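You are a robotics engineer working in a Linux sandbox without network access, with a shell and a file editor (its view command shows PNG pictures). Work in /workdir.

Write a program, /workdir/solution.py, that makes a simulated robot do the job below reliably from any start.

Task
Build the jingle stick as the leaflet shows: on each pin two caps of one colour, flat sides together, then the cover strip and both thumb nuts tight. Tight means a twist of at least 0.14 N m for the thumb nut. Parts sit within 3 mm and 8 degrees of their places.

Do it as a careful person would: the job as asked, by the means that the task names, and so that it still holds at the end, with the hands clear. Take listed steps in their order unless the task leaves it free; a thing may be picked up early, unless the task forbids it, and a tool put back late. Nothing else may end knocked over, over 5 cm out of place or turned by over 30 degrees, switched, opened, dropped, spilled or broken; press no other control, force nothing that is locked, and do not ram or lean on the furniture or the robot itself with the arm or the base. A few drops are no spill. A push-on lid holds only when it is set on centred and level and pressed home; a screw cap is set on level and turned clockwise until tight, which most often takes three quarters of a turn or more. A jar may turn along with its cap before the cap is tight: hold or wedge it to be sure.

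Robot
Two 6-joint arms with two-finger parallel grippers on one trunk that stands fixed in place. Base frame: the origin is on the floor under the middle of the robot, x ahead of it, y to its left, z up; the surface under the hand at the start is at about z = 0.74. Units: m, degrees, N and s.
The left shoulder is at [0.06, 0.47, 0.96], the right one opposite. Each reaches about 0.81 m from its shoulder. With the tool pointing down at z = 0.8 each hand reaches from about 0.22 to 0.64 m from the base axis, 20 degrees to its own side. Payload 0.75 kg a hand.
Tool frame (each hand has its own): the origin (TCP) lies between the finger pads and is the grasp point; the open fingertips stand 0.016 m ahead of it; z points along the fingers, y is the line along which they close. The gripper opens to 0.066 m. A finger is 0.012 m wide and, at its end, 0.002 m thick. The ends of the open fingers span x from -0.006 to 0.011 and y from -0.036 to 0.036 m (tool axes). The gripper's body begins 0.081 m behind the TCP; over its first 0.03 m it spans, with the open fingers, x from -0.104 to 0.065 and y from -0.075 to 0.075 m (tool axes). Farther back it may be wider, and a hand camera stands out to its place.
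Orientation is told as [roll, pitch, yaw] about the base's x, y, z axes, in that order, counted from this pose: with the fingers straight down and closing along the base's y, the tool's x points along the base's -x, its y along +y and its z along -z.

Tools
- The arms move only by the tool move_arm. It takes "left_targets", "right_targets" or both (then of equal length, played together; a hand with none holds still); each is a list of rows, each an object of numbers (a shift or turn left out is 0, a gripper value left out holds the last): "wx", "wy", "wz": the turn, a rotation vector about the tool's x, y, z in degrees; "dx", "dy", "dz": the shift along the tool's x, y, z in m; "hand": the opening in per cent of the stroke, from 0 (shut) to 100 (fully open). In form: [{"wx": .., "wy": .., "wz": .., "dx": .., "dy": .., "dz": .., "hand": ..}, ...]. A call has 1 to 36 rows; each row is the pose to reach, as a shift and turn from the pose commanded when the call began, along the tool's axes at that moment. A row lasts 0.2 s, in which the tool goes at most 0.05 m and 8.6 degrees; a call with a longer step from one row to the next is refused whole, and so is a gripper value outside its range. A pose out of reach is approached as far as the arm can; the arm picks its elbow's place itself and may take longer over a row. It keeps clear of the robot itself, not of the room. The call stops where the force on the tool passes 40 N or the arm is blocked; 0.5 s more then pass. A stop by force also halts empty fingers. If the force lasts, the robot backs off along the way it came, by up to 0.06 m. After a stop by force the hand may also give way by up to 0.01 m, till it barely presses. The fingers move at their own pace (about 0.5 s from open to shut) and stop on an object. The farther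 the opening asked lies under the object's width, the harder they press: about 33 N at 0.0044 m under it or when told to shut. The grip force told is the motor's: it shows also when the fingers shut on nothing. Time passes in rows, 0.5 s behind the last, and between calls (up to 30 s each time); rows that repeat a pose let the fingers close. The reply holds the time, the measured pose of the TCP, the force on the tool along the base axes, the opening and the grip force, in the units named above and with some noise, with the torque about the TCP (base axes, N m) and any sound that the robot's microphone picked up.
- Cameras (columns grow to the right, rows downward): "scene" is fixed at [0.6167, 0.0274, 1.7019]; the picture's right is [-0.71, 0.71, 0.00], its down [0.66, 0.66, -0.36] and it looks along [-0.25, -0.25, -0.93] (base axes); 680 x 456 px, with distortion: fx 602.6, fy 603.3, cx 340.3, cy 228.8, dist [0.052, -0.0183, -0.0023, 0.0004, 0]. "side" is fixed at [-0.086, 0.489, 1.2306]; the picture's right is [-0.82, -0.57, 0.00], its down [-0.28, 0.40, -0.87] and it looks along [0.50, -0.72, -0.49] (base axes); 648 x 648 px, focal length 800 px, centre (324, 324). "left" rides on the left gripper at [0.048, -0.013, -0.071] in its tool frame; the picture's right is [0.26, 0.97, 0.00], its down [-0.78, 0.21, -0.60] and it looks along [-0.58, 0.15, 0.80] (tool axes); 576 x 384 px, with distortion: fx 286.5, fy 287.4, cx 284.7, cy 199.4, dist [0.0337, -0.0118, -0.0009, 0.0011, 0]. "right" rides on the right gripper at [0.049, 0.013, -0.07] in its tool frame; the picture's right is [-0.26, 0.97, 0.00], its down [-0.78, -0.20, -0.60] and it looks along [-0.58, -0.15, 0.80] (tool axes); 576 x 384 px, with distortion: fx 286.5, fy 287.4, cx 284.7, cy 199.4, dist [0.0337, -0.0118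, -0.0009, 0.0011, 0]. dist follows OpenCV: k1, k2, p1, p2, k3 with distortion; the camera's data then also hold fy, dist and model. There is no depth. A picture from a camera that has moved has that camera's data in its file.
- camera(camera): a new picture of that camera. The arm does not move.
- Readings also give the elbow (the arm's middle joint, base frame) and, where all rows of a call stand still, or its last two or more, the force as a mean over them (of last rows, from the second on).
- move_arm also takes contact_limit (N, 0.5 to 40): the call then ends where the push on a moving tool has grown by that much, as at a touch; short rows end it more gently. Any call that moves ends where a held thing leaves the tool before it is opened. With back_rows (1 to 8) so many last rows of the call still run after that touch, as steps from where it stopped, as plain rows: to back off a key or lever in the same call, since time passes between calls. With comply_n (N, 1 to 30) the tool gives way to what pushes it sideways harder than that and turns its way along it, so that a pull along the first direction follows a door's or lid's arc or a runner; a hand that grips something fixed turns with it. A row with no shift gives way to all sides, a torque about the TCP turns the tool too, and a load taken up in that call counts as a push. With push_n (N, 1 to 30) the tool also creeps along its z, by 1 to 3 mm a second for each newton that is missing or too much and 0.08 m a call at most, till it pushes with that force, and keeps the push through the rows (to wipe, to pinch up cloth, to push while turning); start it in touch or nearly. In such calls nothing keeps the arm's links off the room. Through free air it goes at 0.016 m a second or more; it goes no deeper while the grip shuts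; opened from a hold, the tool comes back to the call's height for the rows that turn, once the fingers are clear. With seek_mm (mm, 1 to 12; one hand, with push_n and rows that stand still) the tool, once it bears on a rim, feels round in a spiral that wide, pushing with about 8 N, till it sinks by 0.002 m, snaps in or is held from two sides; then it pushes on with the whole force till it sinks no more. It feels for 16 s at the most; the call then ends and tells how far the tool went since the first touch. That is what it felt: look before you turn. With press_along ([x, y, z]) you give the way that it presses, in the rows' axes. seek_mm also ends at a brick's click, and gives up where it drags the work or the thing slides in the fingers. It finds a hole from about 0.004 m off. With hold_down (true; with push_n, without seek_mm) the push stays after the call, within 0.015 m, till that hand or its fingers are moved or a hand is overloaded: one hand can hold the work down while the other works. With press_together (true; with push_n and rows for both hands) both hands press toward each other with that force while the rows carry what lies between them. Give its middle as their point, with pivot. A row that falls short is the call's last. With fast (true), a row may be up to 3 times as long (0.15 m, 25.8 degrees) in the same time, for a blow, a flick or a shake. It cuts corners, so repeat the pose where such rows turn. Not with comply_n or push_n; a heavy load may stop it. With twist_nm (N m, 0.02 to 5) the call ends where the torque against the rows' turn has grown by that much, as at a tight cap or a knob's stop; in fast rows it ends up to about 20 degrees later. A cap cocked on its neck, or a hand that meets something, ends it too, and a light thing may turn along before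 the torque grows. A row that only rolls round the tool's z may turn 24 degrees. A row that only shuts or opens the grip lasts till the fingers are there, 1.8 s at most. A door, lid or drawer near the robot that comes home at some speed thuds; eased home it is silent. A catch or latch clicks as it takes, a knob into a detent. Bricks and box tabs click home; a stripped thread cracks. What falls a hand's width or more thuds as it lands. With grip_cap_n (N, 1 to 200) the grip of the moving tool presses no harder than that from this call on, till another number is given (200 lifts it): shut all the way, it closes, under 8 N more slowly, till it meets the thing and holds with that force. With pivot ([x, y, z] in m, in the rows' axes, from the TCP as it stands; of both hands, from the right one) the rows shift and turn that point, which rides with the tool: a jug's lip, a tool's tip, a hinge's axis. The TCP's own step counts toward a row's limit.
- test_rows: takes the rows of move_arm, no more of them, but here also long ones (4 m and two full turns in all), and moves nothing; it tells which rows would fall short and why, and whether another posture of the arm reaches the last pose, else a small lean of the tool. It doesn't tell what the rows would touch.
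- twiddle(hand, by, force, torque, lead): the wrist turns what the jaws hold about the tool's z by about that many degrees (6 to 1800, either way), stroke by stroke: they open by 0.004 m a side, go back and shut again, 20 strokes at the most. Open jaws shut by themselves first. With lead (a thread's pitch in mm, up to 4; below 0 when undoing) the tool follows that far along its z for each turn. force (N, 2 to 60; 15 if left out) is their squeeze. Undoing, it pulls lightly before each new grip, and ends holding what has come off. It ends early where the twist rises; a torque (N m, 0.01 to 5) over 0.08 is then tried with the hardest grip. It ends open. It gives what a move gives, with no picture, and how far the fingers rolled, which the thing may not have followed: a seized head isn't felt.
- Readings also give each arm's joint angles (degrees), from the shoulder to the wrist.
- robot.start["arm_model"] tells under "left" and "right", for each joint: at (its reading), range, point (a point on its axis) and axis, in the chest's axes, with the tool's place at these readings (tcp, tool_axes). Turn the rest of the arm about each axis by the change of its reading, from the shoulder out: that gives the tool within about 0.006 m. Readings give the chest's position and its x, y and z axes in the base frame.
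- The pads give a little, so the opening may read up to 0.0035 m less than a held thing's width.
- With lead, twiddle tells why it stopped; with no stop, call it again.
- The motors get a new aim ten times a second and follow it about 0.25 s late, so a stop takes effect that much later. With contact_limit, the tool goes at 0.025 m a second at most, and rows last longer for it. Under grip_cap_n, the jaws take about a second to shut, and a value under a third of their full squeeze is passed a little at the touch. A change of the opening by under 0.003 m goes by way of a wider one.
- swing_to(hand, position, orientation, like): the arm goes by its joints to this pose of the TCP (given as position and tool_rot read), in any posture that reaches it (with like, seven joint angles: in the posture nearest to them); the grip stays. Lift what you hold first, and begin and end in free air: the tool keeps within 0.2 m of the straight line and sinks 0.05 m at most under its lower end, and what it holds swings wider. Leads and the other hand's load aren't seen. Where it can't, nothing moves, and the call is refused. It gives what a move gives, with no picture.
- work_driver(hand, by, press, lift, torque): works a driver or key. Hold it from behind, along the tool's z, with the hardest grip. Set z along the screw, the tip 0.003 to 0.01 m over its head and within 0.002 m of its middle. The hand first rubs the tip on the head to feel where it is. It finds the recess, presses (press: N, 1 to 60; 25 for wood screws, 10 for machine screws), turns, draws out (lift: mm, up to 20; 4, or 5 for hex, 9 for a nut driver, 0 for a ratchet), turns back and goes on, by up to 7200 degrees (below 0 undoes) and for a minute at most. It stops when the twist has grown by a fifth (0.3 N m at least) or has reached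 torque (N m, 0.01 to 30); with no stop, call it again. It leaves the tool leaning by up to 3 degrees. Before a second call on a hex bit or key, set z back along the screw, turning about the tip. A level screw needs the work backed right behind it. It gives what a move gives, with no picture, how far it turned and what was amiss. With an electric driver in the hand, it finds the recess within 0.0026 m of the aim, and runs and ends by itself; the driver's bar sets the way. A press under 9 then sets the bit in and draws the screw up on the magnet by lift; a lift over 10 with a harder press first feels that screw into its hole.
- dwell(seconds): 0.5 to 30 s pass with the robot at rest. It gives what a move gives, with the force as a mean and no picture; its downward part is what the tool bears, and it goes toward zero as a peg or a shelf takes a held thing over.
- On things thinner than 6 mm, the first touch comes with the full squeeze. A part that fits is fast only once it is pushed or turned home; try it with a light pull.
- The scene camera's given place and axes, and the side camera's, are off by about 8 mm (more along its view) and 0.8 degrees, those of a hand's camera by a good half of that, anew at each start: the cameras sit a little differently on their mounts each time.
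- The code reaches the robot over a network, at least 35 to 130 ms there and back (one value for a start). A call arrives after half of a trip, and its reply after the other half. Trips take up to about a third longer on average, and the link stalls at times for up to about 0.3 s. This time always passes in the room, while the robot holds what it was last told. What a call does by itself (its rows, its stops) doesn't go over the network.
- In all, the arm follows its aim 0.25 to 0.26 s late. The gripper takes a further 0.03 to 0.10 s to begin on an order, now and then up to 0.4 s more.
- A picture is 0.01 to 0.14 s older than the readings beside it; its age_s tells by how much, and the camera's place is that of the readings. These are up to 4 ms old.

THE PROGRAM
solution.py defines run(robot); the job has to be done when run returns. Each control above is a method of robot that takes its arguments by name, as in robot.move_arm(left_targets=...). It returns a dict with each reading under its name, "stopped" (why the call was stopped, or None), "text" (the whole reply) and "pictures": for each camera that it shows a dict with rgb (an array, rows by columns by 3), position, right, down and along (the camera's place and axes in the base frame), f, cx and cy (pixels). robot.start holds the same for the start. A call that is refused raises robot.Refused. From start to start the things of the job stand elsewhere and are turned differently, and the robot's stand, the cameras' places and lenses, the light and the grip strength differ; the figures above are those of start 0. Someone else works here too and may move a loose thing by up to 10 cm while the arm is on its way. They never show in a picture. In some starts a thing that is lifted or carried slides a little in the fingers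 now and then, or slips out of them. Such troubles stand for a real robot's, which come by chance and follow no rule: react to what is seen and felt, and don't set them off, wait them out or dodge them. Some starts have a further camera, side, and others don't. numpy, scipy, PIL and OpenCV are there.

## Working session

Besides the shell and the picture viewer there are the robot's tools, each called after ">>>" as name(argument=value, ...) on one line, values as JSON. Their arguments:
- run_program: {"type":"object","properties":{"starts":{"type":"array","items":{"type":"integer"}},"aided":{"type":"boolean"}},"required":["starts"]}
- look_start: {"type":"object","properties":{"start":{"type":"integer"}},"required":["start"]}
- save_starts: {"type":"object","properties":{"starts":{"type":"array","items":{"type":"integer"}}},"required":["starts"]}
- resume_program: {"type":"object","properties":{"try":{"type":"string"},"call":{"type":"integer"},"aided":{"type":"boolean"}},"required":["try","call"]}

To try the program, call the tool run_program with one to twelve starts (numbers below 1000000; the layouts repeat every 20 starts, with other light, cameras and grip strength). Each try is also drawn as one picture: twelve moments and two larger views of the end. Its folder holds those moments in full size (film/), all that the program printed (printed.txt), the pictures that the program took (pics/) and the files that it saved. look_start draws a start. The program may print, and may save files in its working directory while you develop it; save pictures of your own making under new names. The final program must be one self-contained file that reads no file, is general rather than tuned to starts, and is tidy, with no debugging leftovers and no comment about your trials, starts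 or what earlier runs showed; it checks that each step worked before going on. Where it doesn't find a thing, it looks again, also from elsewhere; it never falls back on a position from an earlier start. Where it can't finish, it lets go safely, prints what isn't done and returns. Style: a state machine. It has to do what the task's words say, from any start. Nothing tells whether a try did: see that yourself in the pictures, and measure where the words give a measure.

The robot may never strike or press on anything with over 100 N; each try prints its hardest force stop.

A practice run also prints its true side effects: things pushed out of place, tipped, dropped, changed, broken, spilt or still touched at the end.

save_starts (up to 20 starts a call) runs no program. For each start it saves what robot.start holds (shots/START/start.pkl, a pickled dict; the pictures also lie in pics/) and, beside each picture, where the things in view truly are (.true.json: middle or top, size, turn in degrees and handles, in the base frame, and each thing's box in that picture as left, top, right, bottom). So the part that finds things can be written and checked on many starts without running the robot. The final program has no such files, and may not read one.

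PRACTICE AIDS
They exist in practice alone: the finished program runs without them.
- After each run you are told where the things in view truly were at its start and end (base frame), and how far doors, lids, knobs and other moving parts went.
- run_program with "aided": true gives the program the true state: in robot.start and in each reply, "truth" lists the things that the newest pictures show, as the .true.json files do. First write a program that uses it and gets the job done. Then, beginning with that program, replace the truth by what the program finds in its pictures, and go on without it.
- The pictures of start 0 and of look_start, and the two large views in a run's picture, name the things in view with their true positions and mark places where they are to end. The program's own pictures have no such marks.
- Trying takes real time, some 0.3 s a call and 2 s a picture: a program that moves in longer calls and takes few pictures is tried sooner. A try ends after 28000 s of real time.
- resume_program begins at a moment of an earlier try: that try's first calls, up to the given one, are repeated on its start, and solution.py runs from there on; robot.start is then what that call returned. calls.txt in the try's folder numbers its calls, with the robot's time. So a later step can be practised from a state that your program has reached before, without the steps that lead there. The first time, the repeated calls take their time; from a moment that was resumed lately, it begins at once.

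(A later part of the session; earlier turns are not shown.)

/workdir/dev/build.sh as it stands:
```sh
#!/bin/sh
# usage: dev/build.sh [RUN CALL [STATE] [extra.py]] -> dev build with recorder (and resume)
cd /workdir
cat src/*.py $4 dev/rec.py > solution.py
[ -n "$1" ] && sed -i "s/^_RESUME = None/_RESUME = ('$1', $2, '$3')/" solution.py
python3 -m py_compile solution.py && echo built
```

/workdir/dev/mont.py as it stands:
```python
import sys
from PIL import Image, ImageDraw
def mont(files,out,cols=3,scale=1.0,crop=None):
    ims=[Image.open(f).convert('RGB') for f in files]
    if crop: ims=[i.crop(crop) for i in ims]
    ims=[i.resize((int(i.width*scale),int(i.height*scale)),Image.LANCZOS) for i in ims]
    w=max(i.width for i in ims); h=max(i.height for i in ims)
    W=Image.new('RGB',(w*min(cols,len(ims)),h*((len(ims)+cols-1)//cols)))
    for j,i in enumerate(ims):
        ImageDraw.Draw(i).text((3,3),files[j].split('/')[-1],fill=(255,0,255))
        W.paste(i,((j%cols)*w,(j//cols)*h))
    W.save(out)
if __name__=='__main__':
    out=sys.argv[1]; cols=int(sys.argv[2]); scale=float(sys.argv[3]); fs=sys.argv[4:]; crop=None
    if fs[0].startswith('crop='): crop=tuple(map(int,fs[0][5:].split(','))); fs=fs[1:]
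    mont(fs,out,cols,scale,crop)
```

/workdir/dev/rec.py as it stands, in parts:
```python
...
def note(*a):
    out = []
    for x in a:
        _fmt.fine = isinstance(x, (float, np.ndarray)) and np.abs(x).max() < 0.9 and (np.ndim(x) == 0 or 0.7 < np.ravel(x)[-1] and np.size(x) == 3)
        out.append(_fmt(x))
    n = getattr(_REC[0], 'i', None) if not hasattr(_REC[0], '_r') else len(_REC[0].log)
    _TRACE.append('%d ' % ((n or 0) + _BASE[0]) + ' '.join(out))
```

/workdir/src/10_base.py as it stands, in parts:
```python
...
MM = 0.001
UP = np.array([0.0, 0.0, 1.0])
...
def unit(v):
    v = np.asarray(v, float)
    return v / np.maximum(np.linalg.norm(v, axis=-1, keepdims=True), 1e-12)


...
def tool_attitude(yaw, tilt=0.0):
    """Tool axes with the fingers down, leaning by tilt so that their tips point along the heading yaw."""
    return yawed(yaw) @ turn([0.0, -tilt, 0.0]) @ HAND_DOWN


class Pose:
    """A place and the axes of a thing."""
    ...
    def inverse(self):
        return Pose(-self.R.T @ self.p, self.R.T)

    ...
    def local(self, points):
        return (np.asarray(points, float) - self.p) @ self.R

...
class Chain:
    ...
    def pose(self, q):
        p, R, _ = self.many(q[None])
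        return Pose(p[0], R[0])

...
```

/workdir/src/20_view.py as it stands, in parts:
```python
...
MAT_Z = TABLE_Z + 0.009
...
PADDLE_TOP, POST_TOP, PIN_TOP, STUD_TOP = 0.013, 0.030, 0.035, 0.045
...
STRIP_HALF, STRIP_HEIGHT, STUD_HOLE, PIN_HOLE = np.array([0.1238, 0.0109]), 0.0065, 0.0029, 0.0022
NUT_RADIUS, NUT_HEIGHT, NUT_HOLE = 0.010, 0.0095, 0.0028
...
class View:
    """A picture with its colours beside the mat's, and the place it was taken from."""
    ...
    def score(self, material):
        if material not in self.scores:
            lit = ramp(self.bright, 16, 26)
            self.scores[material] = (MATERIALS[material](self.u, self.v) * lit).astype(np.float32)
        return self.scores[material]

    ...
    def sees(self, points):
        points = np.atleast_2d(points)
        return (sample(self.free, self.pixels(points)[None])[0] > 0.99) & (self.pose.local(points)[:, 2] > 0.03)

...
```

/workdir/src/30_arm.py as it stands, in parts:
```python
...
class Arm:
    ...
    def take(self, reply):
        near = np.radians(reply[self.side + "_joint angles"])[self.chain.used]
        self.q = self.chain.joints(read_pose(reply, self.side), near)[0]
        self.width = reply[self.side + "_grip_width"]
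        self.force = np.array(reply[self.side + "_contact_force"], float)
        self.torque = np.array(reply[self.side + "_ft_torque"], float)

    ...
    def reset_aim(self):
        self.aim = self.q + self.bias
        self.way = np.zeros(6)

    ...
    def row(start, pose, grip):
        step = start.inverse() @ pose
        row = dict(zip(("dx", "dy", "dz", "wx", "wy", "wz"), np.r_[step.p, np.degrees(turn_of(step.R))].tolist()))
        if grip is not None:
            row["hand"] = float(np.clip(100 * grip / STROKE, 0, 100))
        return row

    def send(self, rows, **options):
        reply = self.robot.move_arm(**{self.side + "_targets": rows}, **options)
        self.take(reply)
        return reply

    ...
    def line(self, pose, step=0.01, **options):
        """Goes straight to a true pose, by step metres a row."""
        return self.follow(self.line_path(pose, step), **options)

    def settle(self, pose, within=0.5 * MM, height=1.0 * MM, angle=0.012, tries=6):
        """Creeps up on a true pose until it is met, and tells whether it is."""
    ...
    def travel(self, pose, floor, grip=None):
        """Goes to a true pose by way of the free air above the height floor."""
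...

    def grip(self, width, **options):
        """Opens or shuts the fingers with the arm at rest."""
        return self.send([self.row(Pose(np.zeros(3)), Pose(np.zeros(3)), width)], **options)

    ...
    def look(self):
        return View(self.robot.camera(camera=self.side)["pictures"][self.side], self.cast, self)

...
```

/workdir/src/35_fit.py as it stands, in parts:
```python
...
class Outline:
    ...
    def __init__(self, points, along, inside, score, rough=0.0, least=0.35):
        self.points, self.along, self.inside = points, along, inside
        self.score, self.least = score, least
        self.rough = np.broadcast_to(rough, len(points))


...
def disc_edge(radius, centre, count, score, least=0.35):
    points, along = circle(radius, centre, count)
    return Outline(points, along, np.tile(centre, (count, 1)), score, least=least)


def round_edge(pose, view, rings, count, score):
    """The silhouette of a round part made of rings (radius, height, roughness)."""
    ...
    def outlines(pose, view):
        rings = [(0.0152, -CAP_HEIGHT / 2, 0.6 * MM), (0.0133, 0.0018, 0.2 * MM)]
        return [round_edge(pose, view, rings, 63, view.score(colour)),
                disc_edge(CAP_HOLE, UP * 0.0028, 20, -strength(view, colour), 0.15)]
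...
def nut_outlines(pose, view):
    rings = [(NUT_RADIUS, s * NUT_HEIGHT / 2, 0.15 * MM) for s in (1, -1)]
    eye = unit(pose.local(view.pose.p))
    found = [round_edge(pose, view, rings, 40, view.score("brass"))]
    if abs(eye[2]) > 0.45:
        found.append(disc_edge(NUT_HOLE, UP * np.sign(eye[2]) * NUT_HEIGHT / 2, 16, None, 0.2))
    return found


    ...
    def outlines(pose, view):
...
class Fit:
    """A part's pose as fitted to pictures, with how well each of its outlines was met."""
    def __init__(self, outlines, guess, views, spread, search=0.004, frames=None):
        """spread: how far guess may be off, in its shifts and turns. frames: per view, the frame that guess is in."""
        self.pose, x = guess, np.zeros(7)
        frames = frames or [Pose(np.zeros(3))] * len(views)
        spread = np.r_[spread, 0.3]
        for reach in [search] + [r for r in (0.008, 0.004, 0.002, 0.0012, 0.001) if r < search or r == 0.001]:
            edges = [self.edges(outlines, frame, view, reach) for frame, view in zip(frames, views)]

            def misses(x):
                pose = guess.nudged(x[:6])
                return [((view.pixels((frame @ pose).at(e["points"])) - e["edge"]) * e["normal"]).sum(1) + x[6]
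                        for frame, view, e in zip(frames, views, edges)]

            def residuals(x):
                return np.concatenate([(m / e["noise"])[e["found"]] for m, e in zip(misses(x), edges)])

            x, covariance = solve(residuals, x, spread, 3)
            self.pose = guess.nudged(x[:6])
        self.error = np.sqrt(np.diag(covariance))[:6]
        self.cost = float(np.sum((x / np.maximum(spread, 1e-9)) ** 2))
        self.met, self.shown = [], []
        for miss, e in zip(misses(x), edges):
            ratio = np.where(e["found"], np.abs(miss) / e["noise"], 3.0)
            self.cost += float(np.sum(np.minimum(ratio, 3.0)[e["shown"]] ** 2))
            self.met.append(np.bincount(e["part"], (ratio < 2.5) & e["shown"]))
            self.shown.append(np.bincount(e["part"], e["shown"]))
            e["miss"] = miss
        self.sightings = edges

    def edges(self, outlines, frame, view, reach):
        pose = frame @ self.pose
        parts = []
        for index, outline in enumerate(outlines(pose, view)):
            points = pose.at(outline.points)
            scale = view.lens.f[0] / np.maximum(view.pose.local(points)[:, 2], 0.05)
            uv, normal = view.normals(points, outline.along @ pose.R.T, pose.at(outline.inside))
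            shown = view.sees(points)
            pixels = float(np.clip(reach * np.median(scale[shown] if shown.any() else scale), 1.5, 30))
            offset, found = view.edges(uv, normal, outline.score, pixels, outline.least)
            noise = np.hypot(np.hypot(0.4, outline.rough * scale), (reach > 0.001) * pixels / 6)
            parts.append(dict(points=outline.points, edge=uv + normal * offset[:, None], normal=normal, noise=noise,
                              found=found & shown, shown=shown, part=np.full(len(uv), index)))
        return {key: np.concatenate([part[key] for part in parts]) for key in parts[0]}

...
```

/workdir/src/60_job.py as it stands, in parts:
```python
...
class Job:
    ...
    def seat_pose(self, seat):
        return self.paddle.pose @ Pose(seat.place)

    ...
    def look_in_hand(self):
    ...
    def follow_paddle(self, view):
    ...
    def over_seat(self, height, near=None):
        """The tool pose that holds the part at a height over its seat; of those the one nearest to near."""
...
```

>>> resume_program(try="008_start3", call=55)

```text
start 3: the program ran to its end; ended at 165 s after 100 calls; force stops 0; side effects: jingle nut0 is still touched; picture: runs/010_start3/film.png
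truly, at the start (base frame, m): jingle paddle middle [0.385, -0.041, 0.772], turned -93.0 degrees; blue jingle cap middle [0.312, 0.205, 0.76], turned 87.0 degrees; blue jingle cap middle [0.361, -0.314, 0.76], turned 87.0 degrees; yellow jingle cap middle [0.39, 0.271, 0.76], turned 87.0 degrees; yellow jingle cap middle [0.292, -0.185, 0.76], turned 87.0 degrees; green jingle cap middle [0.289, -0.25, 0.76], turned 87.0 degrees; green jingle cap middle [0.315, 0.274, 0.76], turned 87.0 degrees; red jingle cap middle [0.286, -0.315, 0.76], turned 87.0 degrees; red jingle cap middle [0.387, 0.201, 0.76], turned 87.0 degrees; cover strip middle [0.298, 0.02, 0.76], turned -93.0 degrees; thumb nut middle [0.462, 0.089, 0.754], turned -59.0 degrees; thumb nut middle [0.291, -0.411, 0.745], turned 123.0 degrees; jingle stick project board middle [0.341, -0.012, 0.751], turned -93.0 degrees; jingle stick leaflet middle [0.644, -0.105, 0.873], turned -87.0 degrees
truly, at the end (base frame, m): jingle paddle middle [0.388, -0.039, 0.772], turned -92.0 degrees; blue jingle cap middle [0.312, 0.205, 0.76], turned 87.0 degrees; blue jingle cap middle [0.361, -0.314, 0.76], turned 87.0 degrees; yellow jingle cap middle [0.39, 0.271, 0.76], turned 87.0 degrees; yellow jingle cap middle [0.293, -0.185, 0.76], turned 87.0 degrees; green jingle cap middle [0.289, -0.25, 0.76], turned 87.0 degrees; green jingle cap middle [0.315, 0.274, 0.76], turned 87.0 degrees; red jingle cap middle [0.286, -0.315, 0.76], turned 87.0 degrees; red jingle cap middle [0.387, 0.201, 0.76], turned 87.0 degrees; cover strip middle [0.39, 0.018, 0.783], turned -92.0 degrees; thumb nut middle [0.462, 0.088, 0.795], turned -58.0 degrees; thumb nut middle [0.291, -0.411, 0.745], turned 123.0 degrees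; jingle stick project board middle [0.341, -0.012, 0.751], turned -93.0 degrees; jingle stick leaflet middle [0.644, -0.105, 0.873], turned -87.0 degrees; teal t-shirt middle [0.559, -0.528, 0.776], its own corners (two of the hem, then the upper outer ends) [[0.555, -0.449, 0.745], [0.563, -0.521, 0.745], [0.461, -0.577, 0.745], [0.636, -0.473, 0.745]], the middle of its top edge [0.536, -0.612, 0.749], 20% lying open; shirt basket middle [0.55, -0.525, 0.765], turned -180.0 degrees
```

```bash
cd /workdir && r=$(ls -d runs/* | tail -1); echo $r; cut -c1-150 $r/trace.txt | head -90
```

```text
runs/010_start3
55 == _x the lower blue cap
55 == choose the lower blue cap
55 plan left 0
55 == pick the cover strip
57 measure strip [0.2974 0.0218 0.7575] moved [0.06 0.31 0.41] [0.00 -0.00 1.00] 0.98 69.9
59 measure strip [0.2974 0.0218 0.7577] moved [-0.02 0.05 0.13] [-0.00 -0.01 1.00] 0.95 167.1
65 grasp miss [-0.0474 -0.4785 0.8274]
66 width 0.0209
68 in hand [2.07 -0.07 14.7] slid [-1.30 -0.30 -0.25] [0.42 -0.22 0.00] [50 0 12 0 7 6 12] [56 0 12 0 12 12 12] 0.0209
68 == _place_strip the cover strip
70 in hand [1.93 -0.29 14.5] slid [-0.14 -0.22 -0.15] [1.45 0.19 -0.12] [38 0 12 0 5 7 12] [56 0 12 0 12 12 12] 0.0209
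70 paddle moved [0.95 -0.45 0.74] 0.0955 [14 22 1] [14 28 1] [0.11 1.29 0.84]
72 in hand [1.55 -0.09 15.1] slid [-0.38 0.21 0.57] [-0.60 -0.19 0.07] [41 0 12 0 3 7 12] [56 0 12 0 12 12 12] 0.0209
72 paddle moved [-0.14 -0.17 0.10] 0.0466 [14 2 1] [14 8 3] [0.15 1.32 0.87]
83 --- offset (0, 0) above [0.37 0.14 15.7] [0.09 -0.11 -0.21]
84 down 12 [-1.51 -1.85 9.09] [-0.59 0.42 0.19] [-4.90 6.90 1.70]
85 down 7.00 [0.47 -0.32 7.27] [-0.10 -0.20 0.20] [0.40 -0.70 2.20]
86 in hand [2.23 -0.46 14.1] slid [0.69 -0.37 -0.98] [1.64 0.22 -0.12] [36 0 4 0 5 8 12] [56 0 12 0 12 12 12] 0.0209
86 paddle moved [0.90 -0.72 -0.24] 0.3693 [13 32 0] [13 36 1] [0.09 2.03 0.84]
88 in hand [1.31 0.00 15.4] slid [-0.93 0.46 1.30] [-1.53 -0.45 0.18] [40 0 10 0 5 8 12] [56 0 12 0 12 12 12] 0.0209
88 paddle moved [-1.16 1.31 0.09] -0.2138 [14 6 2] [14 20 2] [0.10 1.27 0.83]
100 --- offset (0, 1.5) above [0.91 1.25 16.1] [-0.00 0.07 0.04]
101 down 12 [-0.04 -0.13 10.7] [-0.09 0.37 0.15] [-2.90 4.50 1.80]
102 down 7.00 [1.47 1.60 9.28] [0.09 -0.34 -0.04] [-0.70 -1.80 0.40]
103 in hand [1.75 -0.33 14.7] slid [0.44 -0.33 -0.76] [0.84 -0.49 0.01] [36 0 12 0 6 7 12] [56 0 12 0 12 12 12] 0.0209
103 paddle moved [-1.10 0.86 0.29] 0.0863 [13 31 1] [13 34 1] [0.08 1.37 0.82]
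105 in hand [1.75 -0.27 14.5] slid [0.00 0.06 -0.11] [-0.52 0.07 -0.01] [37 0 12 0 8 9 12] [56 0 12 0 12 12 12] 0.0209
105 paddle moved [-0.95 -0.16 -0.04] 0.0130 [14 25 1] [14 30 1] [0.09 1.28 0.83]
113 --- offset (1.5, 0) above [1.32 -0.45 17.3] [-0.10 0.14 0.03]
114 down 12 [1.27 0.04 11.0] [-0.10 0.14 0.04] [0 -0.30 1.20]
115 down 7.00 [1.74 0.45 7.31] [-0.09 0.14 0.04] [-1.10 -0.30 1.40]
116 in hand [1.36 -0.21 15.0] slid [-0.39 0.06 0.47] [0.59 -0.21 0.04] [35 0 6 0 3 10 12] [56 0 12 0 12 12 12] 0.0209
116 paddle moved [2.31 0.20 -0.16] 0.0441 [12 34 0] [13 36 0] [0.09 2.02 0.84]
118 in hand [1.67 -0.24 14.7] slid [0.31 -0.04 -0.30] [-0.36 0.03 -0.04] [37 0 12 0 6 10 12] [57 0 12 0 12 12 12] 0.0209
118 paddle moved [-0.16 -0.49 -0.39] 0.1822 [13 21 0] [13 32 0] [0.09 1.98 0.86]
121 --- offset (0, 2.5) above [-0.16 2.01 15.9] [-0.23 0.06 -0.01]
122 down 12 [1.79 3.55 15.8] [0.36 -0.36 -0.11] [-0.10 1.20 7.20]
123 down 7.00 [2.14 3.91 15.4] [0.55 -0.66 -0.01] [-2.10 3.30 13.1]
124 in hand [2.04 -0.28 14.3] slid [0.36 -0.04 -0.40] [-0.11 0.67 0.02] [40 0 11 0 6 7 12] [56 0 12 0 12 12 12] 0.0209
124 paddle moved [-0.71 0.42 -0.20] -0.1142 [13 9 1] [14 18 3] [0.10 1.33 0.83]
126 in hand [1.88 -0.31 14.4] slid [-0.16 -0.02 0.12] [0.30 -0.34 -0.04] [36 0 12 0 5 8 12] [56 0 12 0 12 12 12] 0.0209
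126 paddle moved [-2.44 -0.52 0.12] 0.0924 [13 30 1] [13 33 1] [0.08 1.33 0.82]
138 --- offset (0, 0) above [-0.32 -0.28 14.7] [-0.01 0.28 -0.14]
139 down 12 [-0.40 0.47 9.73] [-0.12 -0.01 0.27] [-4.60 5.40 0]
140 down 7.00 [0.53 0.92 9.12] [0.27 -0.22 -0.03] [-0.90 1.20 1.30]
141 in hand [1.28 -0.17 14.9] slid [-0.60 0.13 0.51] [-0.72 0.03 0.01] [35 0 6 0 3 9 12] [57 0 12 0 12 12 12] 0.0209
141 paddle moved [2.60 1.00 -0.00] 0.3607 [12 26 0] [13 35 0] [0.08 2.03 0.85]
143 in hand [3.07 0.69 12.2] slid [1.79 0.86 -2.71] [-5.16 0.96 0.26] [21 0 4 0 8 12 12] [58 0 12 0 12 12 12] 0.0209
143 paddle moved [1.41 0.75 -0.07] -0.0562 [12 29 0] [12 40 0] [0.08 2.09 0.83]
146 paddle moved [-6.05 0.21 3.73] -0.1197 [47 34 0] [69 37 0] [0.06 1.51 0.63]
146 == choose the cover strip
146 plan left 0
146 == pick the thumb nut at the head
148 measure nut [0.4622 0.0886 0.7494] moved [0.03 -2.49 -3.71] [0.00 0.08 1.00] 0.8793 89.5
150 measure nut [0.4619 0.0906 0.7532] moved [-0.38 2.01 3.84] [-0.02 0.08 1.00] 0.8793 182.4
152 grasp miss [-1.09 -0.67 -0.00]
153 width 0.0193
155 in hand [2.42 0.17 14.4] slid [-1.64 -0.27 1.11] [0.30 -0.97 0.00] [29 12] [30 16] 0.0193
155 == place_nut the thumb nut at the head
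155 == finish the thumb nut at the head
```

```bash
cd /workdir
python3 - <<'E'
s=open('/workdir/src/35_fit.py').read()
s=s.replace('''        self.pose, x = guess, np.zeros(7)
        frames = frames or [Pose(np.zeros(3))] * len(views)
        spread = np.r_[spread, 0.3]
''','''        self.pose = guess
        frames = frames or [Pose(np.zeros(3))] * len(views)
        blurs = len(outlines(frames[0] @ guess, views[0]))
        x, spread = np.zeros(6 + blurs), np.r_[spread, np.full(blurs, 0.45)]
''').replace('''e["normal"]).sum(1) + x[6]
                        for frame''','''e["normal"]).sum(1)
                        + x[6:][e["part"]] for frame''')
s=s.replace('''    eye = unit(pose.local(view.pose.p))
    found = [round_edge(pose, view, rings, 40, view.score("brass"))]
    if abs(eye[2]) > 0.45:
        found.append(disc_edge(NUT_HOLE, UP * np.sign(eye[2]) * NUT_HEIGHT / 2, 16, None, 0.2))
    return found
''','''    eye = unit(pose.local(view.pose.p))
    hole = disc_edge(NUT_HOLE, UP * np.sign(eye[2]) * NUT_HEIGHT / 2, 16, None, 0.2)
    hole.hidden = abs(eye[2]) < 0.45
    return [round_edge(pose, view, rings, 40, view.score("brass")), hole]
''').replace("        self.score, self.least = score, least\n","        self.score, self.least, self.hidden = score, least, False\n").replace("shown = view.sees(points)\n","shown = view.sees(points) & (not outline.hidden)\n")
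open('/workdir/src/35_fit.py','w').write(s)
E
cat > dev/x_nut.py <<'E'


def _place_nut(self):
    arm = self.arm
    self.paddle.pose = Pose([0.3903, 0.0196, MAT_Z], self.paddle.pose.R)
    clear = STUD_TOP - POST_TOP - STRIP_HEIGHT
    arm.travel(self.over_seat(clear + 0.02), self.FLOOR - 0.02)
    self.follow_paddle(self.look_in_hand())
    arm.line(self.over_seat(clear + 0.005, arm.tool), 0.004)
    self.follow_paddle(self.look_in_hand())
    above = self.over_seat(clear + 0.0015, arm.tool)
    arm.settle(above, 0.5 * MM, 1.0 * MM, 0.01, 12)
    rel = lambda: self.seat_pose(self.seat).inverse() @ arm.tool @ self.held
    note('above', rel().p / MM)
    for h in (clear - 0.002, clear - 0.005):
        arm.line(self.over_seat(h, arm.tool), 0.001)
        note('down', h / MM, rel().p / MM, arm.force)
    self.look_in_hand()
    return self.x2
def _x2(self):
    arm = self.arm
    rel = lambda: self.seat_pose(self.seat).inverse() @ arm.tool @ self.held
    for k in range(4):
        r = self.robot.twiddle(hand=arm.side, by=720, force=15, torque=0.2, lead=0.7)
        arm.take(r); note('twiddle', rel().p / MM, arm.width, [l for l in r['text'].split('\n') if not l.startswith(('left_', 'right_', 'chest'))], [k for k in r if not k.startswith(('left_', 'right_', 'chest'))])
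        v = arm.look()
        f = Fit(nut_outlines, v.tool @ self.held, [v], (0.003, 0.003, 0.003, 0.1, 0.1, 0))
        note('nut', self.seat_pose(self.seat).local(f.pose.p) / MM, np.degrees(f.pose.lean), f.met[0], f.shown[0])
    return self.finish
Job.place_nut = _place_nut; Job.x2 = _x2
_x2.__name__ = 'x2'
E
dev/build.sh 010_start3 155 place_nut dev/x_nut.py
```

```text
built
```

>>> resume_program(try="010_start3", call=155)

```text
start 3: the program ran to its end; ended at 247 s after 16 calls; force stops 0; side effects: jingle nut0 is still touched; picture: runs/011_start3/film.png
truly, at the start (base frame, m): jingle paddle middle [0.385, -0.041, 0.772], turned -93.0 degrees; blue jingle cap middle [0.312, 0.205, 0.76], turned 87.0 degrees; blue jingle cap middle [0.361, -0.314, 0.76], turned 87.0 degrees; yellow jingle cap middle [0.39, 0.271, 0.76], turned 87.0 degrees; yellow jingle cap middle [0.292, -0.185, 0.76], turned 87.0 degrees; green jingle cap middle [0.289, -0.25, 0.76], turned 87.0 degrees; green jingle cap middle [0.315, 0.274, 0.76], turned 87.0 degrees; red jingle cap middle [0.286, -0.315, 0.76], turned 87.0 degrees; red jingle cap middle [0.387, 0.201, 0.76], turned 87.0 degrees; cover strip middle [0.298, 0.02, 0.76], turned -93.0 degrees; thumb nut middle [0.462, 0.089, 0.754], turned -59.0 degrees; thumb nut middle [0.291, -0.411, 0.745], turned 123.0 degrees; jingle stick project board middle [0.341, -0.012, 0.751], turned -93.0 degrees; jingle stick leaflet middle [0.644, -0.105, 0.873], turned -87.0 degrees
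truly, at the end (base frame, m): jingle paddle middle [0.383, -0.045, 0.772], turned -89.0 degrees; blue jingle cap middle [0.312, 0.204, 0.76], turned 87.0 degrees; blue jingle cap middle [0.361, -0.314, 0.76], turned 87.0 degrees; yellow jingle cap middle [0.39, 0.271, 0.76], turned 87.0 degrees; yellow jingle cap middle [0.293, -0.185, 0.76], turned 87.0 degrees; green jingle cap middle [0.289, -0.25, 0.76], turned 87.0 degrees; green jingle cap middle [0.315, 0.274, 0.76], turned 87.0 degrees; red jingle cap middle [0.286, -0.315, 0.76], turned 87.0 degrees; red jingle cap middle [0.387, 0.201, 0.76], turned 87.0 degrees; cover strip middle [0.382, 0.012, 0.783], turned -89.0 degrees; thumb nut middle [0.379, 0.12, 0.796], turned 15.0 degrees; thumb nut middle [0.291, -0.411, 0.745], turned 123.0 degrees; jingle stick project board middle [0.341, -0.012, 0.751], turned -93.0 degrees; teal t-shirt middle [0.559, -0.528, 0.776], its own corners (two of the hem, then the upper outer ends) [[0.555, -0.449, 0.745], [0.563, -0.521, 0.745], [0.461, -0.577, 0.745], [0.636, -0.473, 0.745]], the middle of its top edge [0.536, -0.612, 0.749], 20% lying open; jingle stick leaflet middle [0.644, -0.105, 0.873], turned -87.0 degrees; shirt basket middle [0.55, -0.525, 0.765], turned -180.0 degrees
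```

```bash
cd /workdir && r=$(ls -d runs/* | tail -1); echo $r; cut -c1-420 $r/trace.txt | head -90; python3 dev/mont.py v/a.png 3 0.8 $(ls $r/pics/*.png | tail -7 | head -6)
```

```text
runs/011_start3
155 == _place_nut the thumb nut at the head
157 in hand [3.66 -0.19 13.4] slid [1.24 -0.36 -0.99] [-1.04 1.57 -0.02] [28 8] [29 16] 0.0192
157 paddle moved [0.03 -0.31 1.45] -0.0395 [46 16 0] [62 30 0] [0.06 0.22 0.55]
159 in hand [3.63 -0.30 14.1] slid [-0.0317 -0.1071 0.7279] [-1.33 -3.70 0.02] [28 14] [29 16] 0.0192
159 paddle moved [0.27 0.02 0.27] 0.0099 [24 0 0] [74 3 0] [0.2206 0.3188 0.8321]
160 above [0.25 0.12 9.80]
161 down 6.50 [0.27 0.67 6.43] [-4.90 4.50 1.60]
162 down 3.50 [0.46 0.58 4.71] [1.10 -1.60 7.50]
163 in hand [3.25 -0.35 14.2] slid [-0.38 -0.06 0.07] [2.04 -4.52 0.14] [26 13] [29 16] 0.0192
163 == x2 the thumb nut at the head
164 twiddle [4.45 8.31 -1.60] 0.0656 ['time: 238.1', 'fingers rolled: 280.0', 'strokes: 5'] ['stopped', 'text', 'time', 'fingers rolled', 'strokes', 'pictures']
165 nut [4.41 9.42 -1.70] 11.3 [0 0] [42 16]
166 STOPPED twiddle the jaws are shut, and hold nothing
166 twiddle [9.02 4.38 -3.20] 0 ['time: 242.7', 'fingers rolled: 0.0', 'strokes: 0', 'stopped: the jaws are shut, and hold nothing'] ['stopped', 'text', 'time', 'fingers rolled', 'strokes', 'pictures']
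167 nut [9.21 5.63 -3.39] 11.2 [0 0] [20 0]
168 STOPPED twiddle the jaws are shut, and hold nothing
168 twiddle [8.92 4.38 -3.40] 0 ['time: 244.9', 'fingers rolled: 0.0', 'strokes: 0', 'stopped: the jaws are shut, and hold nothing'] ['stopped', 'text', 'time', 'fingers rolled', 'strokes', 'pictures']
169 nut [9.19 5.60 -3.57] 11.3 [0 0] [20 0]
170 STOPPED twiddle the jaws are shut, and hold nothing
170 twiddle [8.93 4.28 -3.40] 0 ['time: 247.1', 'fingers rolled: 0.0', 'strokes: 0', 'stopped: the jaws are shut, and hold nothing'] ['stopped', 'text', 'time', 'fingers rolled', 'strokes', 'pictures']
171 nut [9.18 5.48 -3.66] 11.3 [0 0] [20 0]
171 == finish the thumb nut at the head
```

View /workdir/v/a.png

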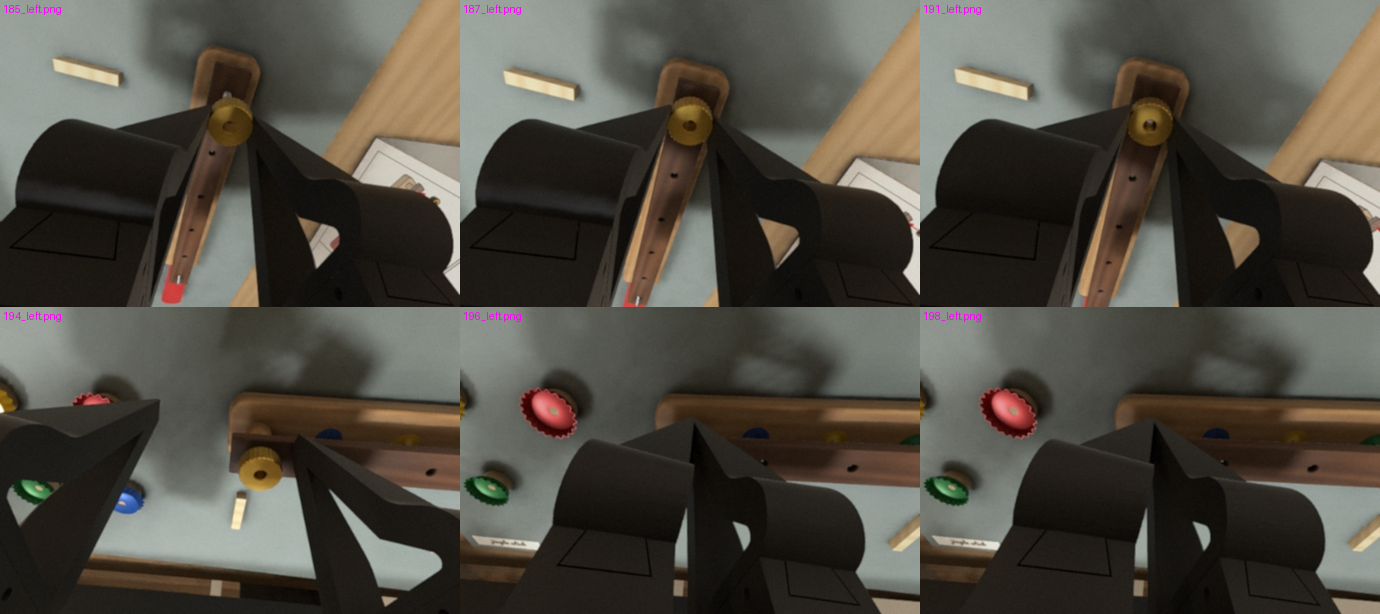

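```bash
cd /workdir && python3 - <<'E'
s=open('/workdir/src/30_arm.py').read()
s=s.replace('''    def grip(self, width, **options):''','''    def roll(self, angle, pace, **options):
        """Turns the hand about its own axis, clockwise as seen from the wrist, by pace radians a row."""
        turns = np.linspace(0, np.degrees(angle), int(np.ceil(abs(angle) / pace)) + 1)[1:]
        reply = self.send([{"wz": float(degrees)} for degrees in turns], **options)
        if reply["stopped"]:
            self.reset_aim()
        else:
            self.aim[5] += angle * np.sign(self.chain.axes[5] @ self.chain.tool.R[:, 2])
        return reply

    def grip(self, width, **options):''')
open('/workdir/src/30_arm.py','w').write(s)
E
cat > dev/x_nut.py <<'E'


def _x2(self):
    arm = self.arm
    nut = arm.tool @ self.held
    arm.grip(0.032)
    sign = np.sign(arm.chain.axes[5] @ arm.chain.tool.R[:, 2])
    for k in range(14):
        back = (np.radians(-140) - sign * arm.q[5])
        arm.roll(back, 0.41)
        r = self.robot.camera(camera=arm.side); v = View(r['pictures'][arm.side], arm.cast, arm)
        T = [t for t in r.get('truth', []) if ('nut' in t['name'] and t['centre'][2] > 0.78) or 'paddle' in t['name']]
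        f = Fit(nut_outlines, Pose(nut.p), [v], (0.003, 0.003, 0.001, 0.02, 0.02, 0), 0.005)
        nut = f.pose
        note('nut', nut.p / MM, f.met[0], f.shown[0], [(t['centre'], t['yaw'], t['tilt']) for t in T])
        R = tool_attitude(np.arctan2(-arm.tool.R[0, 1], arm.tool.R[1, 1]))
        z = 0.7905 + max(0.0, 0.0052 - 0.00055 * k)
        tool = Pose(np.r_[nut.p[:2], z + 0.0135], R)
        arm.settle(tool, 0.8 * MM, 1.2 * MM, 0.015)
        arm.grip(0.0, grip_cap_n=15)
        p0, q0 = arm.tool, arm.q[5]
        r = arm.roll(np.radians(280), 0.3, twist_nm=0.2)
        note('rolled', np.degrees(arm.q[5] - q0), 'drift', (arm.tool.p - p0.p) / MM, arm.force, arm.torque, arm.width, r[arm.side + '_finger_force'], [l for l in r['text'].split('\n') if not l.startswith(('left', 'right', 'chest', 'time'))])
        nut = Pose(np.r_[arm.tool.p[:2], z])
        arm.grip(0.032)
    return self.finish
Job.x2 = _x2
E
dev/build.sh 011_start3 163 x2 dev/x_nut.py
```

```text
built
```

>>> resume_program(try="011_start3", call=163, aided=true)

```text
start 3: the program ran to its end; ended at 344 s after 113 calls; force stops 0; side effects: none; picture: runs/012_start3/film.png
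truly, at the start (base frame, m): jingle paddle middle [0.385, -0.041, 0.772], turned -93.0 degrees; blue jingle cap middle [0.312, 0.205, 0.76], turned 87.0 degrees; blue jingle cap middle [0.361, -0.314, 0.76], turned 87.0 degrees; yellow jingle cap middle [0.39, 0.271, 0.76], turned 87.0 degrees; yellow jingle cap middle [0.292, -0.185, 0.76], turned 87.0 degrees; green jingle cap middle [0.289, -0.25, 0.76], turned 87.0 degrees; green jingle cap middle [0.315, 0.274, 0.76], turned 87.0 degrees; red jingle cap middle [0.286, -0.315, 0.76], turned 87.0 degrees; red jingle cap middle [0.387, 0.201, 0.76], turned 87.0 degrees; cover strip middle [0.298, 0.02, 0.76], turned -93.0 degrees; thumb nut middle [0.462, 0.089, 0.754], turned -59.0 degrees; thumb nut middle [0.291, -0.411, 0.745], turned 123.0 degrees; jingle stick project board middle [0.341, -0.012, 0.751], turned -93.0 degrees; jingle stick leaflet middle [0.644, -0.105, 0.873], turned -87.0 degrees
truly, at the end (base frame, m): jingle paddle middle [0.362, -0.067, 0.772], turned -110.0 degrees; blue jingle cap middle [0.312, 0.205, 0.76], turned 87.0 degrees; blue jingle cap middle [0.361, -0.314, 0.76], turned 87.0 degrees; yellow jingle cap middle [0.39, 0.271, 0.76], turned 87.0 degrees; yellow jingle cap middle [0.285, -0.183, 0.76], turned 96.0 degrees; green jingle cap middle [0.287, -0.252, 0.76], turned 90.0 degrees; green jingle cap middle [0.315, 0.274, 0.76], turned 87.0 degrees; red jingle cap middle [0.286, -0.315, 0.76], turned 87.0 degrees; red jingle cap middle [0.387, 0.201, 0.76], turned 87.0 degrees; cover strip middle [0.383, -0.014, 0.783], turned -111.0 degrees; thumb nut middle [0.42, 0.088, 0.792], turned -79.0 degrees; thumb nut middle [0.291, -0.411, 0.745], turned 123.0 degrees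; jingle stick project board middle [0.341, -0.012, 0.751], turned -93.0 degrees; teal t-shirt middle [0.559, -0.528, 0.776], its own corners (two of the hem, then the upper outer ends) [[0.555, -0.449, 0.745], [0.563, -0.521, 0.745], [0.461, -0.577, 0.745], [0.636, -0.473, 0.745]], the middle of its top edge [0.536, -0.612, 0.749], 20% lying open; jingle stick leaflet middle [0.644, -0.105, 0.873], turned -87.0 degrees; shirt basket middle [0.55, -0.525, 0.765], turned -180.0 degrees
```

```bash
cd /workdir && r=$(ls -d runs/* | tail -1); echo $r; cut -c1-260 $r/trace.txt | head -90
```

```text
runs/012_start3
163 == _x2 the thumb nut at the head
166 nut [394.5 125.8 796.2] [42 16] [42 16] [([0.389, -0.04, 0.772], -92.0, 0), ([0.395, 0.125, 0.796], -58.0, 0)]
171 rolled -279.4 drift [0.00 -0.79 -0.80] [-3.50 3.30 -0.10] [0.03 -0.03 0.05] 0.0194 13.8 []
174 nut [393.2 123.8 795.8] [42 13] [42 16] [([0.387, -0.042, 0.772], -92.0, 0), ([0.393, 0.123, 0.796], 27.0, 0)]
182 rolled -279.7 drift [1.30 0.91 -0.30] [-0.50 -0.60 -0.40] [0.07 0.04 0.07] 0.0194 13 []
185 nut [395.6 124.7 795.1] [40 16] [42 16] [([0.388, -0.041, 0.772], -93.0, 0), ([0.396, 0.124, 0.795], 107.0, 0)]
188 rolled -279.3 drift [-0.60 0.89 0.60] [1.20 -1.50 0.50] [0.10 0.02 0.05] 0.0197 13.3 []
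191 nut [395.9 123.0 794.5] [42 16] [42 16] [([0.387, -0.043, 0.772], -93.0, 0), ([0.396, 0.122, 0.795], -175.0, 0)]
199 rolled -279.1 drift [0.71 -0.79 -0.81] [1.80 -2.20 4.40] [0.05 0.09 0.09] 0.0202 13.3 []
202 nut [398.8 123.7 793.8] [41 16] [42 16] [([0.387, -0.042, 0.772], -94.0, 0), ([0.399, 0.123, 0.794], -94.0, 0)]
209 rolled -278.9 drift [-0.00 -0.40 -0.10] [-4.60 3.80 -0.60] [-0.12 -0.07 0.10] 0.0194 13.7 []
212 nut [398.0 122.5 793.4] [41 16] [42 16] [([0.385, -0.043, 0.772], -95.0, 0), ([0.398, 0.122, 0.793], -8.0, 0)]
215 rolled -279.0 drift [-0.39 -0.99 0.29] [0.60 0.40 0.60] [0.07 0.01 0.07] 0.0194 13.7 []
218 nut [397.2 121.9 792.9] [42 15] [42 16] [([0.384, -0.043, 0.772], -95.0, 0), ([0.397, 0.121, 0.793], 72.0, 0)]
222 rolled -279.3 drift [2.71 -0.58 -0.61] [-1.70 2.20 -0.20] [-0.10 -0.04 0.08] 0.0202 12.7 []
225 nut [401.1 121.3 792.4] [39 15] [42 16] [([0.384, -0.043, 0.772], -96.0, 0), ([0.401, 0.121, 0.792], 151.0, 0)]
227 rolled -279.7 drift [0.80 0.30 -0.70] [1 -0.50 2.70] [0.11 0.01 0.04] 0.0133 13.7 []
230 nut [401.5 122.4 791.8] [0 0] [42 16] [([0.359, -0.066, 0.772], -109.0, 0), ([0.413, 0.09, 0.792], -77.0, 0)]
235 rolled -279.1 drift [-0.49 -0.39 -0.31] [3.80 -4.20 -2.40] [0.07 0.03 0.11] 0 1.90 []
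238 nut [398.6 122.9 791.3] [0 0] [42 16] [([0.359, -0.066, 0.772], -109.0, 0), ([0.413, 0.09, 0.792], -77.0, 0)]
243 rolled -279.1 drift [-0.70 -0.59 -0.11] [0.70 -0.60 -2.20] [-0.03 -0.05 0.06] 0 19.2 []
246 nut [396.2 122.3 790.7] [0 0] [42 16] [([0.359, -0.066, 0.772], -109.0, 0), ([0.413, 0.09, 0.792], -77.0, 0)]
254 rolled -279.3 drift [2.41 -0.99 -0.41] [-1.90 0.30 0.20] [0.01 0.09 0.05] 0.0008 0.1000 []
257 nut [399.4 121.1 790.5] [0 0] [42 16] [([0.36, -0.066, 0.772], -109.0, 0), ([0.415, 0.089, 0.792], -77.0, 0)]
259 rolled -279.2 drift [0.41 -0.39 -0.60] [1.10 -1.80 0.20] [0.01 0.05 0.09] 0 0 []
262 nut [399.9 120.9 790.5] [0 0] [42 16] [([0.362, -0.067, 0.772], -110.0, 0), ([0.42, 0.088, 0.792], -79.0, 0)]
270 rolled -279.4 drift [-1.91 1.01 -1.30] [2.10 -3.20 -3.40] [0.01 -0.04 0.06] 0.0008 0.1000 []
273 nut [397.1 121.6 790.5] [0 0] [42 16] [([0.362, -0.067, 0.772], -110.0, 0), ([0.42, 0.088, 0.792], -79.0, 0)]
275 rolled -279.3 drift [0.11 0.11 -0.40] [2.30 -1.90 -1.80] [-0.08 -0.01 0.07] 0 0 []
276 == finish the thumb nut at the head
```

```bash
cd /workdir && mkdir -p runs/012_start3/cp && cp runs/011_start3/cp/163.pkl runs/012_start3/cp/225.pkl && cat > dev/x_nut.py <<'E'


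def _x3(self):
    arm = self.arm
    arm.take(self.robot.dwell(seconds=0.5)); arm.reset_aim()
    def truth():
        r = self.robot.camera(camera=arm.side)
        return [(t['centre'], t['yaw']) for t in r.get('truth', []) if ('nut' in t['name'] and t['centre'][2] > 0.78) or 'paddle' in t['name']]
    extra = lambda r: [l for l in r['text'].split('\n') if not l.startswith(('left', 'right', 'chest'))]
    R = tool_attitude(np.arctan2(-arm.tool.R[0, 1], arm.tool.R[1, 1]))
    arm.settle(Pose([0.4011, 0.1213, 0.7924 + 0.0125], R), 0.6 * MM, 0.7 * MM, 0.015)
    arm.grip(0.0, grip_cap_n=200)
    note(truth(), arm.width)
    p0, q0 = arm.tool, arm.q[5]
    r = arm.send([{'wz': 0.0}] * 6, push_n=18)
    note('press', (arm.tool.p - p0.p) / MM, arm.force, arm.torque, extra(r))
    for k in range(14):
        r = arm.roll(np.radians(40 if k < 3 else 12), 0.1, push_n=18)
        note('rolled', np.degrees(q0 - arm.q[5]), (arm.tool.p - p0.p) / MM, arm.force, arm.torque, arm.width, extra(r), truth())
    return self.finish
Job.x3 = _x3
E
dev/build.sh 012_start3 225 x3 dev/x_nut.py
```

```text
built
```

>>> resume_program(try="012_start3", call=225, aided=true)

```text
start 3: the program ran to its end; ended at 286 s after 32 calls; force stops 0; side effects: jingle strip is still touched; jingle nut0 is still touched; picture: runs/013_start3/film.png
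truly, at the start (base frame, m): jingle paddle middle [0.385, -0.041, 0.772], turned -93.0 degrees; blue jingle cap middle [0.312, 0.205, 0.76], turned 87.0 degrees; blue jingle cap middle [0.361, -0.314, 0.76], turned 87.0 degrees; yellow jingle cap middle [0.39, 0.271, 0.76], turned 87.0 degrees; yellow jingle cap middle [0.292, -0.185, 0.76], turned 87.0 degrees; green jingle cap middle [0.289, -0.25, 0.76], turned 87.0 degrees; green jingle cap middle [0.315, 0.274, 0.76], turned 87.0 degrees; red jingle cap middle [0.286, -0.315, 0.76], turned 87.0 degrees; red jingle cap middle [0.387, 0.201, 0.76], turned 87.0 degrees; cover strip middle [0.298, 0.02, 0.76], turned -93.0 degrees; thumb nut middle [0.462, 0.089, 0.754], turned -59.0 degrees; thumb nut middle [0.291, -0.411, 0.745], turned 123.0 degrees; jingle stick project board middle [0.341, -0.012, 0.751], turned -93.0 degrees; jingle stick leaflet middle [0.644, -0.105, 0.873], turned -87.0 degrees
truly, at the end (base frame, m): jingle paddle middle [0.361, -0.046, 0.772], turned -107.0 degrees; blue jingle cap middle [0.312, 0.204, 0.76], turned 87.0 degrees; blue jingle cap middle [0.361, -0.314, 0.76], turned 87.0 degrees; yellow jingle cap middle [0.391, 0.271, 0.76], turned 87.0 degrees; yellow jingle cap middle [0.275, -0.179, 0.757], turned 85.0 degrees; green jingle cap middle [0.289, -0.25, 0.76], turned 87.0 degrees; green jingle cap middle [0.316, 0.274, 0.76], turned 87.0 degrees; red jingle cap middle [0.286, -0.315, 0.76], turned 87.0 degrees; red jingle cap middle [0.387, 0.201, 0.76], turned 87.0 degrees; cover strip middle [0.377, 0.009, 0.785], turned -108.0 degrees; thumb nut middle [0.409, 0.112, 0.792], turned -74.0 degrees; thumb nut middle [0.291, -0.411, 0.745], turned 123.0 degrees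; jingle stick project board middle [0.341, -0.012, 0.751], turned -93.0 degrees; jingle stick leaflet middle [0.644, -0.105, 0.873], turned -87.0 degrees; teal t-shirt middle [0.559, -0.528, 0.776], its own corners (two of the hem, then the upper outer ends) [[0.555, -0.449, 0.745], [0.563, -0.521, 0.745], [0.461, -0.577, 0.745], [0.636, -0.473, 0.745]], the middle of its top edge [0.536, -0.612, 0.749], 20% lying open; shirt basket middle [0.55, -0.525, 0.765], turned -180.0 degrees
```

```bash
cd /workdir && r=$(ls -d runs/* | tail -1); echo $r; cut -c1-300 $r/trace.txt | head -90
```

```text
runs/013_start3
225 == _x3 the thumb nut at the head
228 [([0.385, -0.043, 0.772], -96.0), ([0.402, 0.121, 0.792], 151.0)] 0.0199
229 press [1.72 -1.67 -1.51] [-6.80 8.20 20.4] [0.23 0.37 -0.04] ['time: 266.6']
231 rolled 39.0 [0.44 -4.18 -1.60] [-7.60 5.40 18] [0.03 0.30 0.25] 0.0191 ['time: 268.5'] [([0.386, -0.045, 0.772], -96.0), ([0.404, 0.119, 0.792], 128.0)]
233 rolled 79.5 [1.24 -4.57 -1.70] [-6.40 6.10 18.1] [0.06 0.12 0.27] 0.0191 ['time: 270.6'] [([0.385, -0.047, 0.772], -98.0), ([0.407, 0.117, 0.792], 90.0)]
235 rolled 118.8 [1.95 -4.96 -1.71] [-5.20 5.20 19.2] [0.08 0.21 0.41] 0.0184 ['time: 272.6'] [([0.361, -0.045, 0.772], -107.0), ([0.409, 0.113, 0.792], 56.0)]
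237 rolled 131.0 [2.85 -4.16 -2.01] [-6.40 6.80 19] [0.03 0.24 0.41] 0.0184 ['time: 273.8'] [([0.361, -0.045, 0.772], -107.0), ([0.409, 0.113, 0.792], 44.0)]
239 rolled 142.9 [3.64 -3.27 -1.80] [-6 5.50 17.8] [-0.01 0.28 0.41] 0.0184 ['time: 275.1'] [([0.361, -0.045, 0.772], -107.0), ([0.409, 0.113, 0.792], 33.0)]
241 rolled 155.1 [4.64 -2.86 -1.61] [-2.60 4.50 17.7] [0.08 0.46 0.29] 0.0184 ['time: 276.3'] [([0.361, -0.045, 0.772], -107.0), ([0.41, 0.113, 0.792], 21.0)]
243 rolled 167.1 [5.94 -2.45 -1.52] [-2.40 3.60 18.4] [0.04 0.45 0.19] 0.0185 ['time: 277.6'] [([0.361, -0.045, 0.772], -107.0), ([0.41, 0.112, 0.792], 9.0)]
245 rolled 179.3 [7.14 -2.55 -1.82] [-5 7 17.5] [-0.14 0.26 0.15] 0.0185 ['time: 278.8'] [([0.361, -0.045, 0.772], -107.0), ([0.41, 0.112, 0.792], -3.0)]
247 rolled 191.4 [8.44 -2.34 -1.73] [-2.70 4.30 19] [0.09 0.45 0.13] 0.0185 ['time: 280.0'] [([0.361, -0.046, 0.772], -107.0), ([0.41, 0.112, 0.792], -15.0)]
249 rolled 202.8 [9.15 -2.74 -1.62] [-2.20 2.80 19.1] [0.17 0.54 0.50] 0.0186 ['time: 281.2'] [([0.361, -0.046, 0.772], -107.0), ([0.41, 0.112, 0.792], -26.0)]
251 rolled 215.0 [9.66 -3.54 -1.23] [-1.10 1.90 18.8] [0.21 0.53 0.35] 0.0187 ['time: 282.5'] [([0.361, -0.046, 0.772], -107.0), ([0.409, 0.112, 0.792], -38.0)]
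253 rolled 227.1 [10.2 -4.03 -0.83] [-1.90 2.60 17.8] [0.16 0.28 0.30] 0.0187 ['time: 283.7'] [([0.361, -0.046, 0.772], -107.0), ([0.409, 0.112, 0.792], -50.0)]
255 rolled 239.1 [11.0 -4.73 -0.73] [-0.90 3.20 18.3] [0.37 0.35 0.39] 0.0187 ['time: 285.0'] [([0.361, -0.046, 0.772], -107.0), ([0.409, 0.112, 0.792], -62.0)]
257 rolled 251.2 [11.2 -5.32 -0.83] [2.70 -0.90 17.7] [0.56 0.35 0.46] 0.0187 ['time: 286.2'] [([0.361, -0.046, 0.772], -107.0), ([0.409, 0.112, 0.792], -74.0)]
257 == finish the thumb nut at the head
```

```bash
cd /workdir && python3 - <<'E'
s=open('dev/x_nut.py').read()
s=s.replace("0.7924 + 0.0125","0.7924 + 0.0155").replace("push_n=18","push_n=26").replace("range(14)","range(18)").replace("40 if k < 3 else 12","80 if k < 2 else 10")
open('dev/x_nut.py','w').write(s)
E
dev/build.sh 012_start3 225 x3 dev/x_nut.py
```

```text
built
```

>>> resume_program(try="012_start3", call=225, aided=true)

```text
start 3: the program ran to its end; ended at 294 s after 44 calls; force stops 0; side effects: jingle strip is still touched; jingle nut0 is still touched; picture: runs/014_start3/film.png
truly, at the start (base frame, m): jingle paddle middle [0.385, -0.041, 0.772], turned -93.0 degrees; blue jingle cap middle [0.312, 0.205, 0.76], turned 87.0 degrees; blue jingle cap middle [0.361, -0.314, 0.76], turned 87.0 degrees; yellow jingle cap middle [0.39, 0.271, 0.76], turned 87.0 degrees; yellow jingle cap middle [0.292, -0.185, 0.76], turned 87.0 degrees; green jingle cap middle [0.289, -0.25, 0.76], turned 87.0 degrees; green jingle cap middle [0.315, 0.274, 0.76], turned 87.0 degrees; red jingle cap middle [0.286, -0.315, 0.76], turned 87.0 degrees; red jingle cap middle [0.387, 0.201, 0.76], turned 87.0 degrees; cover strip middle [0.298, 0.02, 0.76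], turned -93.0 degrees; thumb nut middle [0.462, 0.089, 0.754], turned -59.0 degrees; thumb nut middle [0.291, -0.411, 0.745], turned 123.0 degrees; jingle stick project board middle [0.341, -0.012, 0.751], turned -93.0 degrees; jingle stick leaflet middle [0.644, -0.105, 0.873], turned -87.0 degrees
truly, at the end (base frame, m): jingle paddle middle [0.365, -0.049, 0.772], turned -109.0 degrees; blue jingle cap middle [0.312, 0.204, 0.76], turned 87.0 degrees; blue jingle cap middle [0.361, -0.314, 0.76], turned 87.0 degrees; yellow jingle cap middle [0.391, 0.27, 0.76], turned 87.0 degrees; yellow jingle cap middle [0.286, -0.183, 0.76], turned 84.0 degrees; green jingle cap middle [0.289, -0.25, 0.76], turned 87.0 degrees; green jingle cap middle [0.316, 0.274, 0.76], turned 87.0 degrees; red jingle cap middle [0.286, -0.315, 0.76], turned 87.0 degrees; red jingle cap middle [0.387, 0.201, 0.76], turned 87.0 degrees; cover strip middle [0.384, 0.005, 0.783], turned -109.0 degrees; thumb nut middle [0.418, 0.107, 0.791], turned -145.0 degrees; thumb nut middle [0.291, -0.411, 0.745], turned 123.0 degrees; jingle stick project board middle [0.341, -0.012, 0.751], turned -93.0 degrees; jingle stick leaflet middle [0.644, -0.105, 0.873], turned -87.0 degrees; teal t-shirt middle [0.559, -0.528, 0.776], its own corners (two of the hem, then the upper outer ends) [[0.555, -0.449, 0.745], [0.563, -0.521, 0.745], [0.461, -0.577, 0.745], [0.636, -0.473, 0.745]], the middle of its top edge [0.536, -0.612, 0.749], 20% lying open; shirt basket middle [0.55, -0.525, 0.765], turned -180.0 degrees
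```

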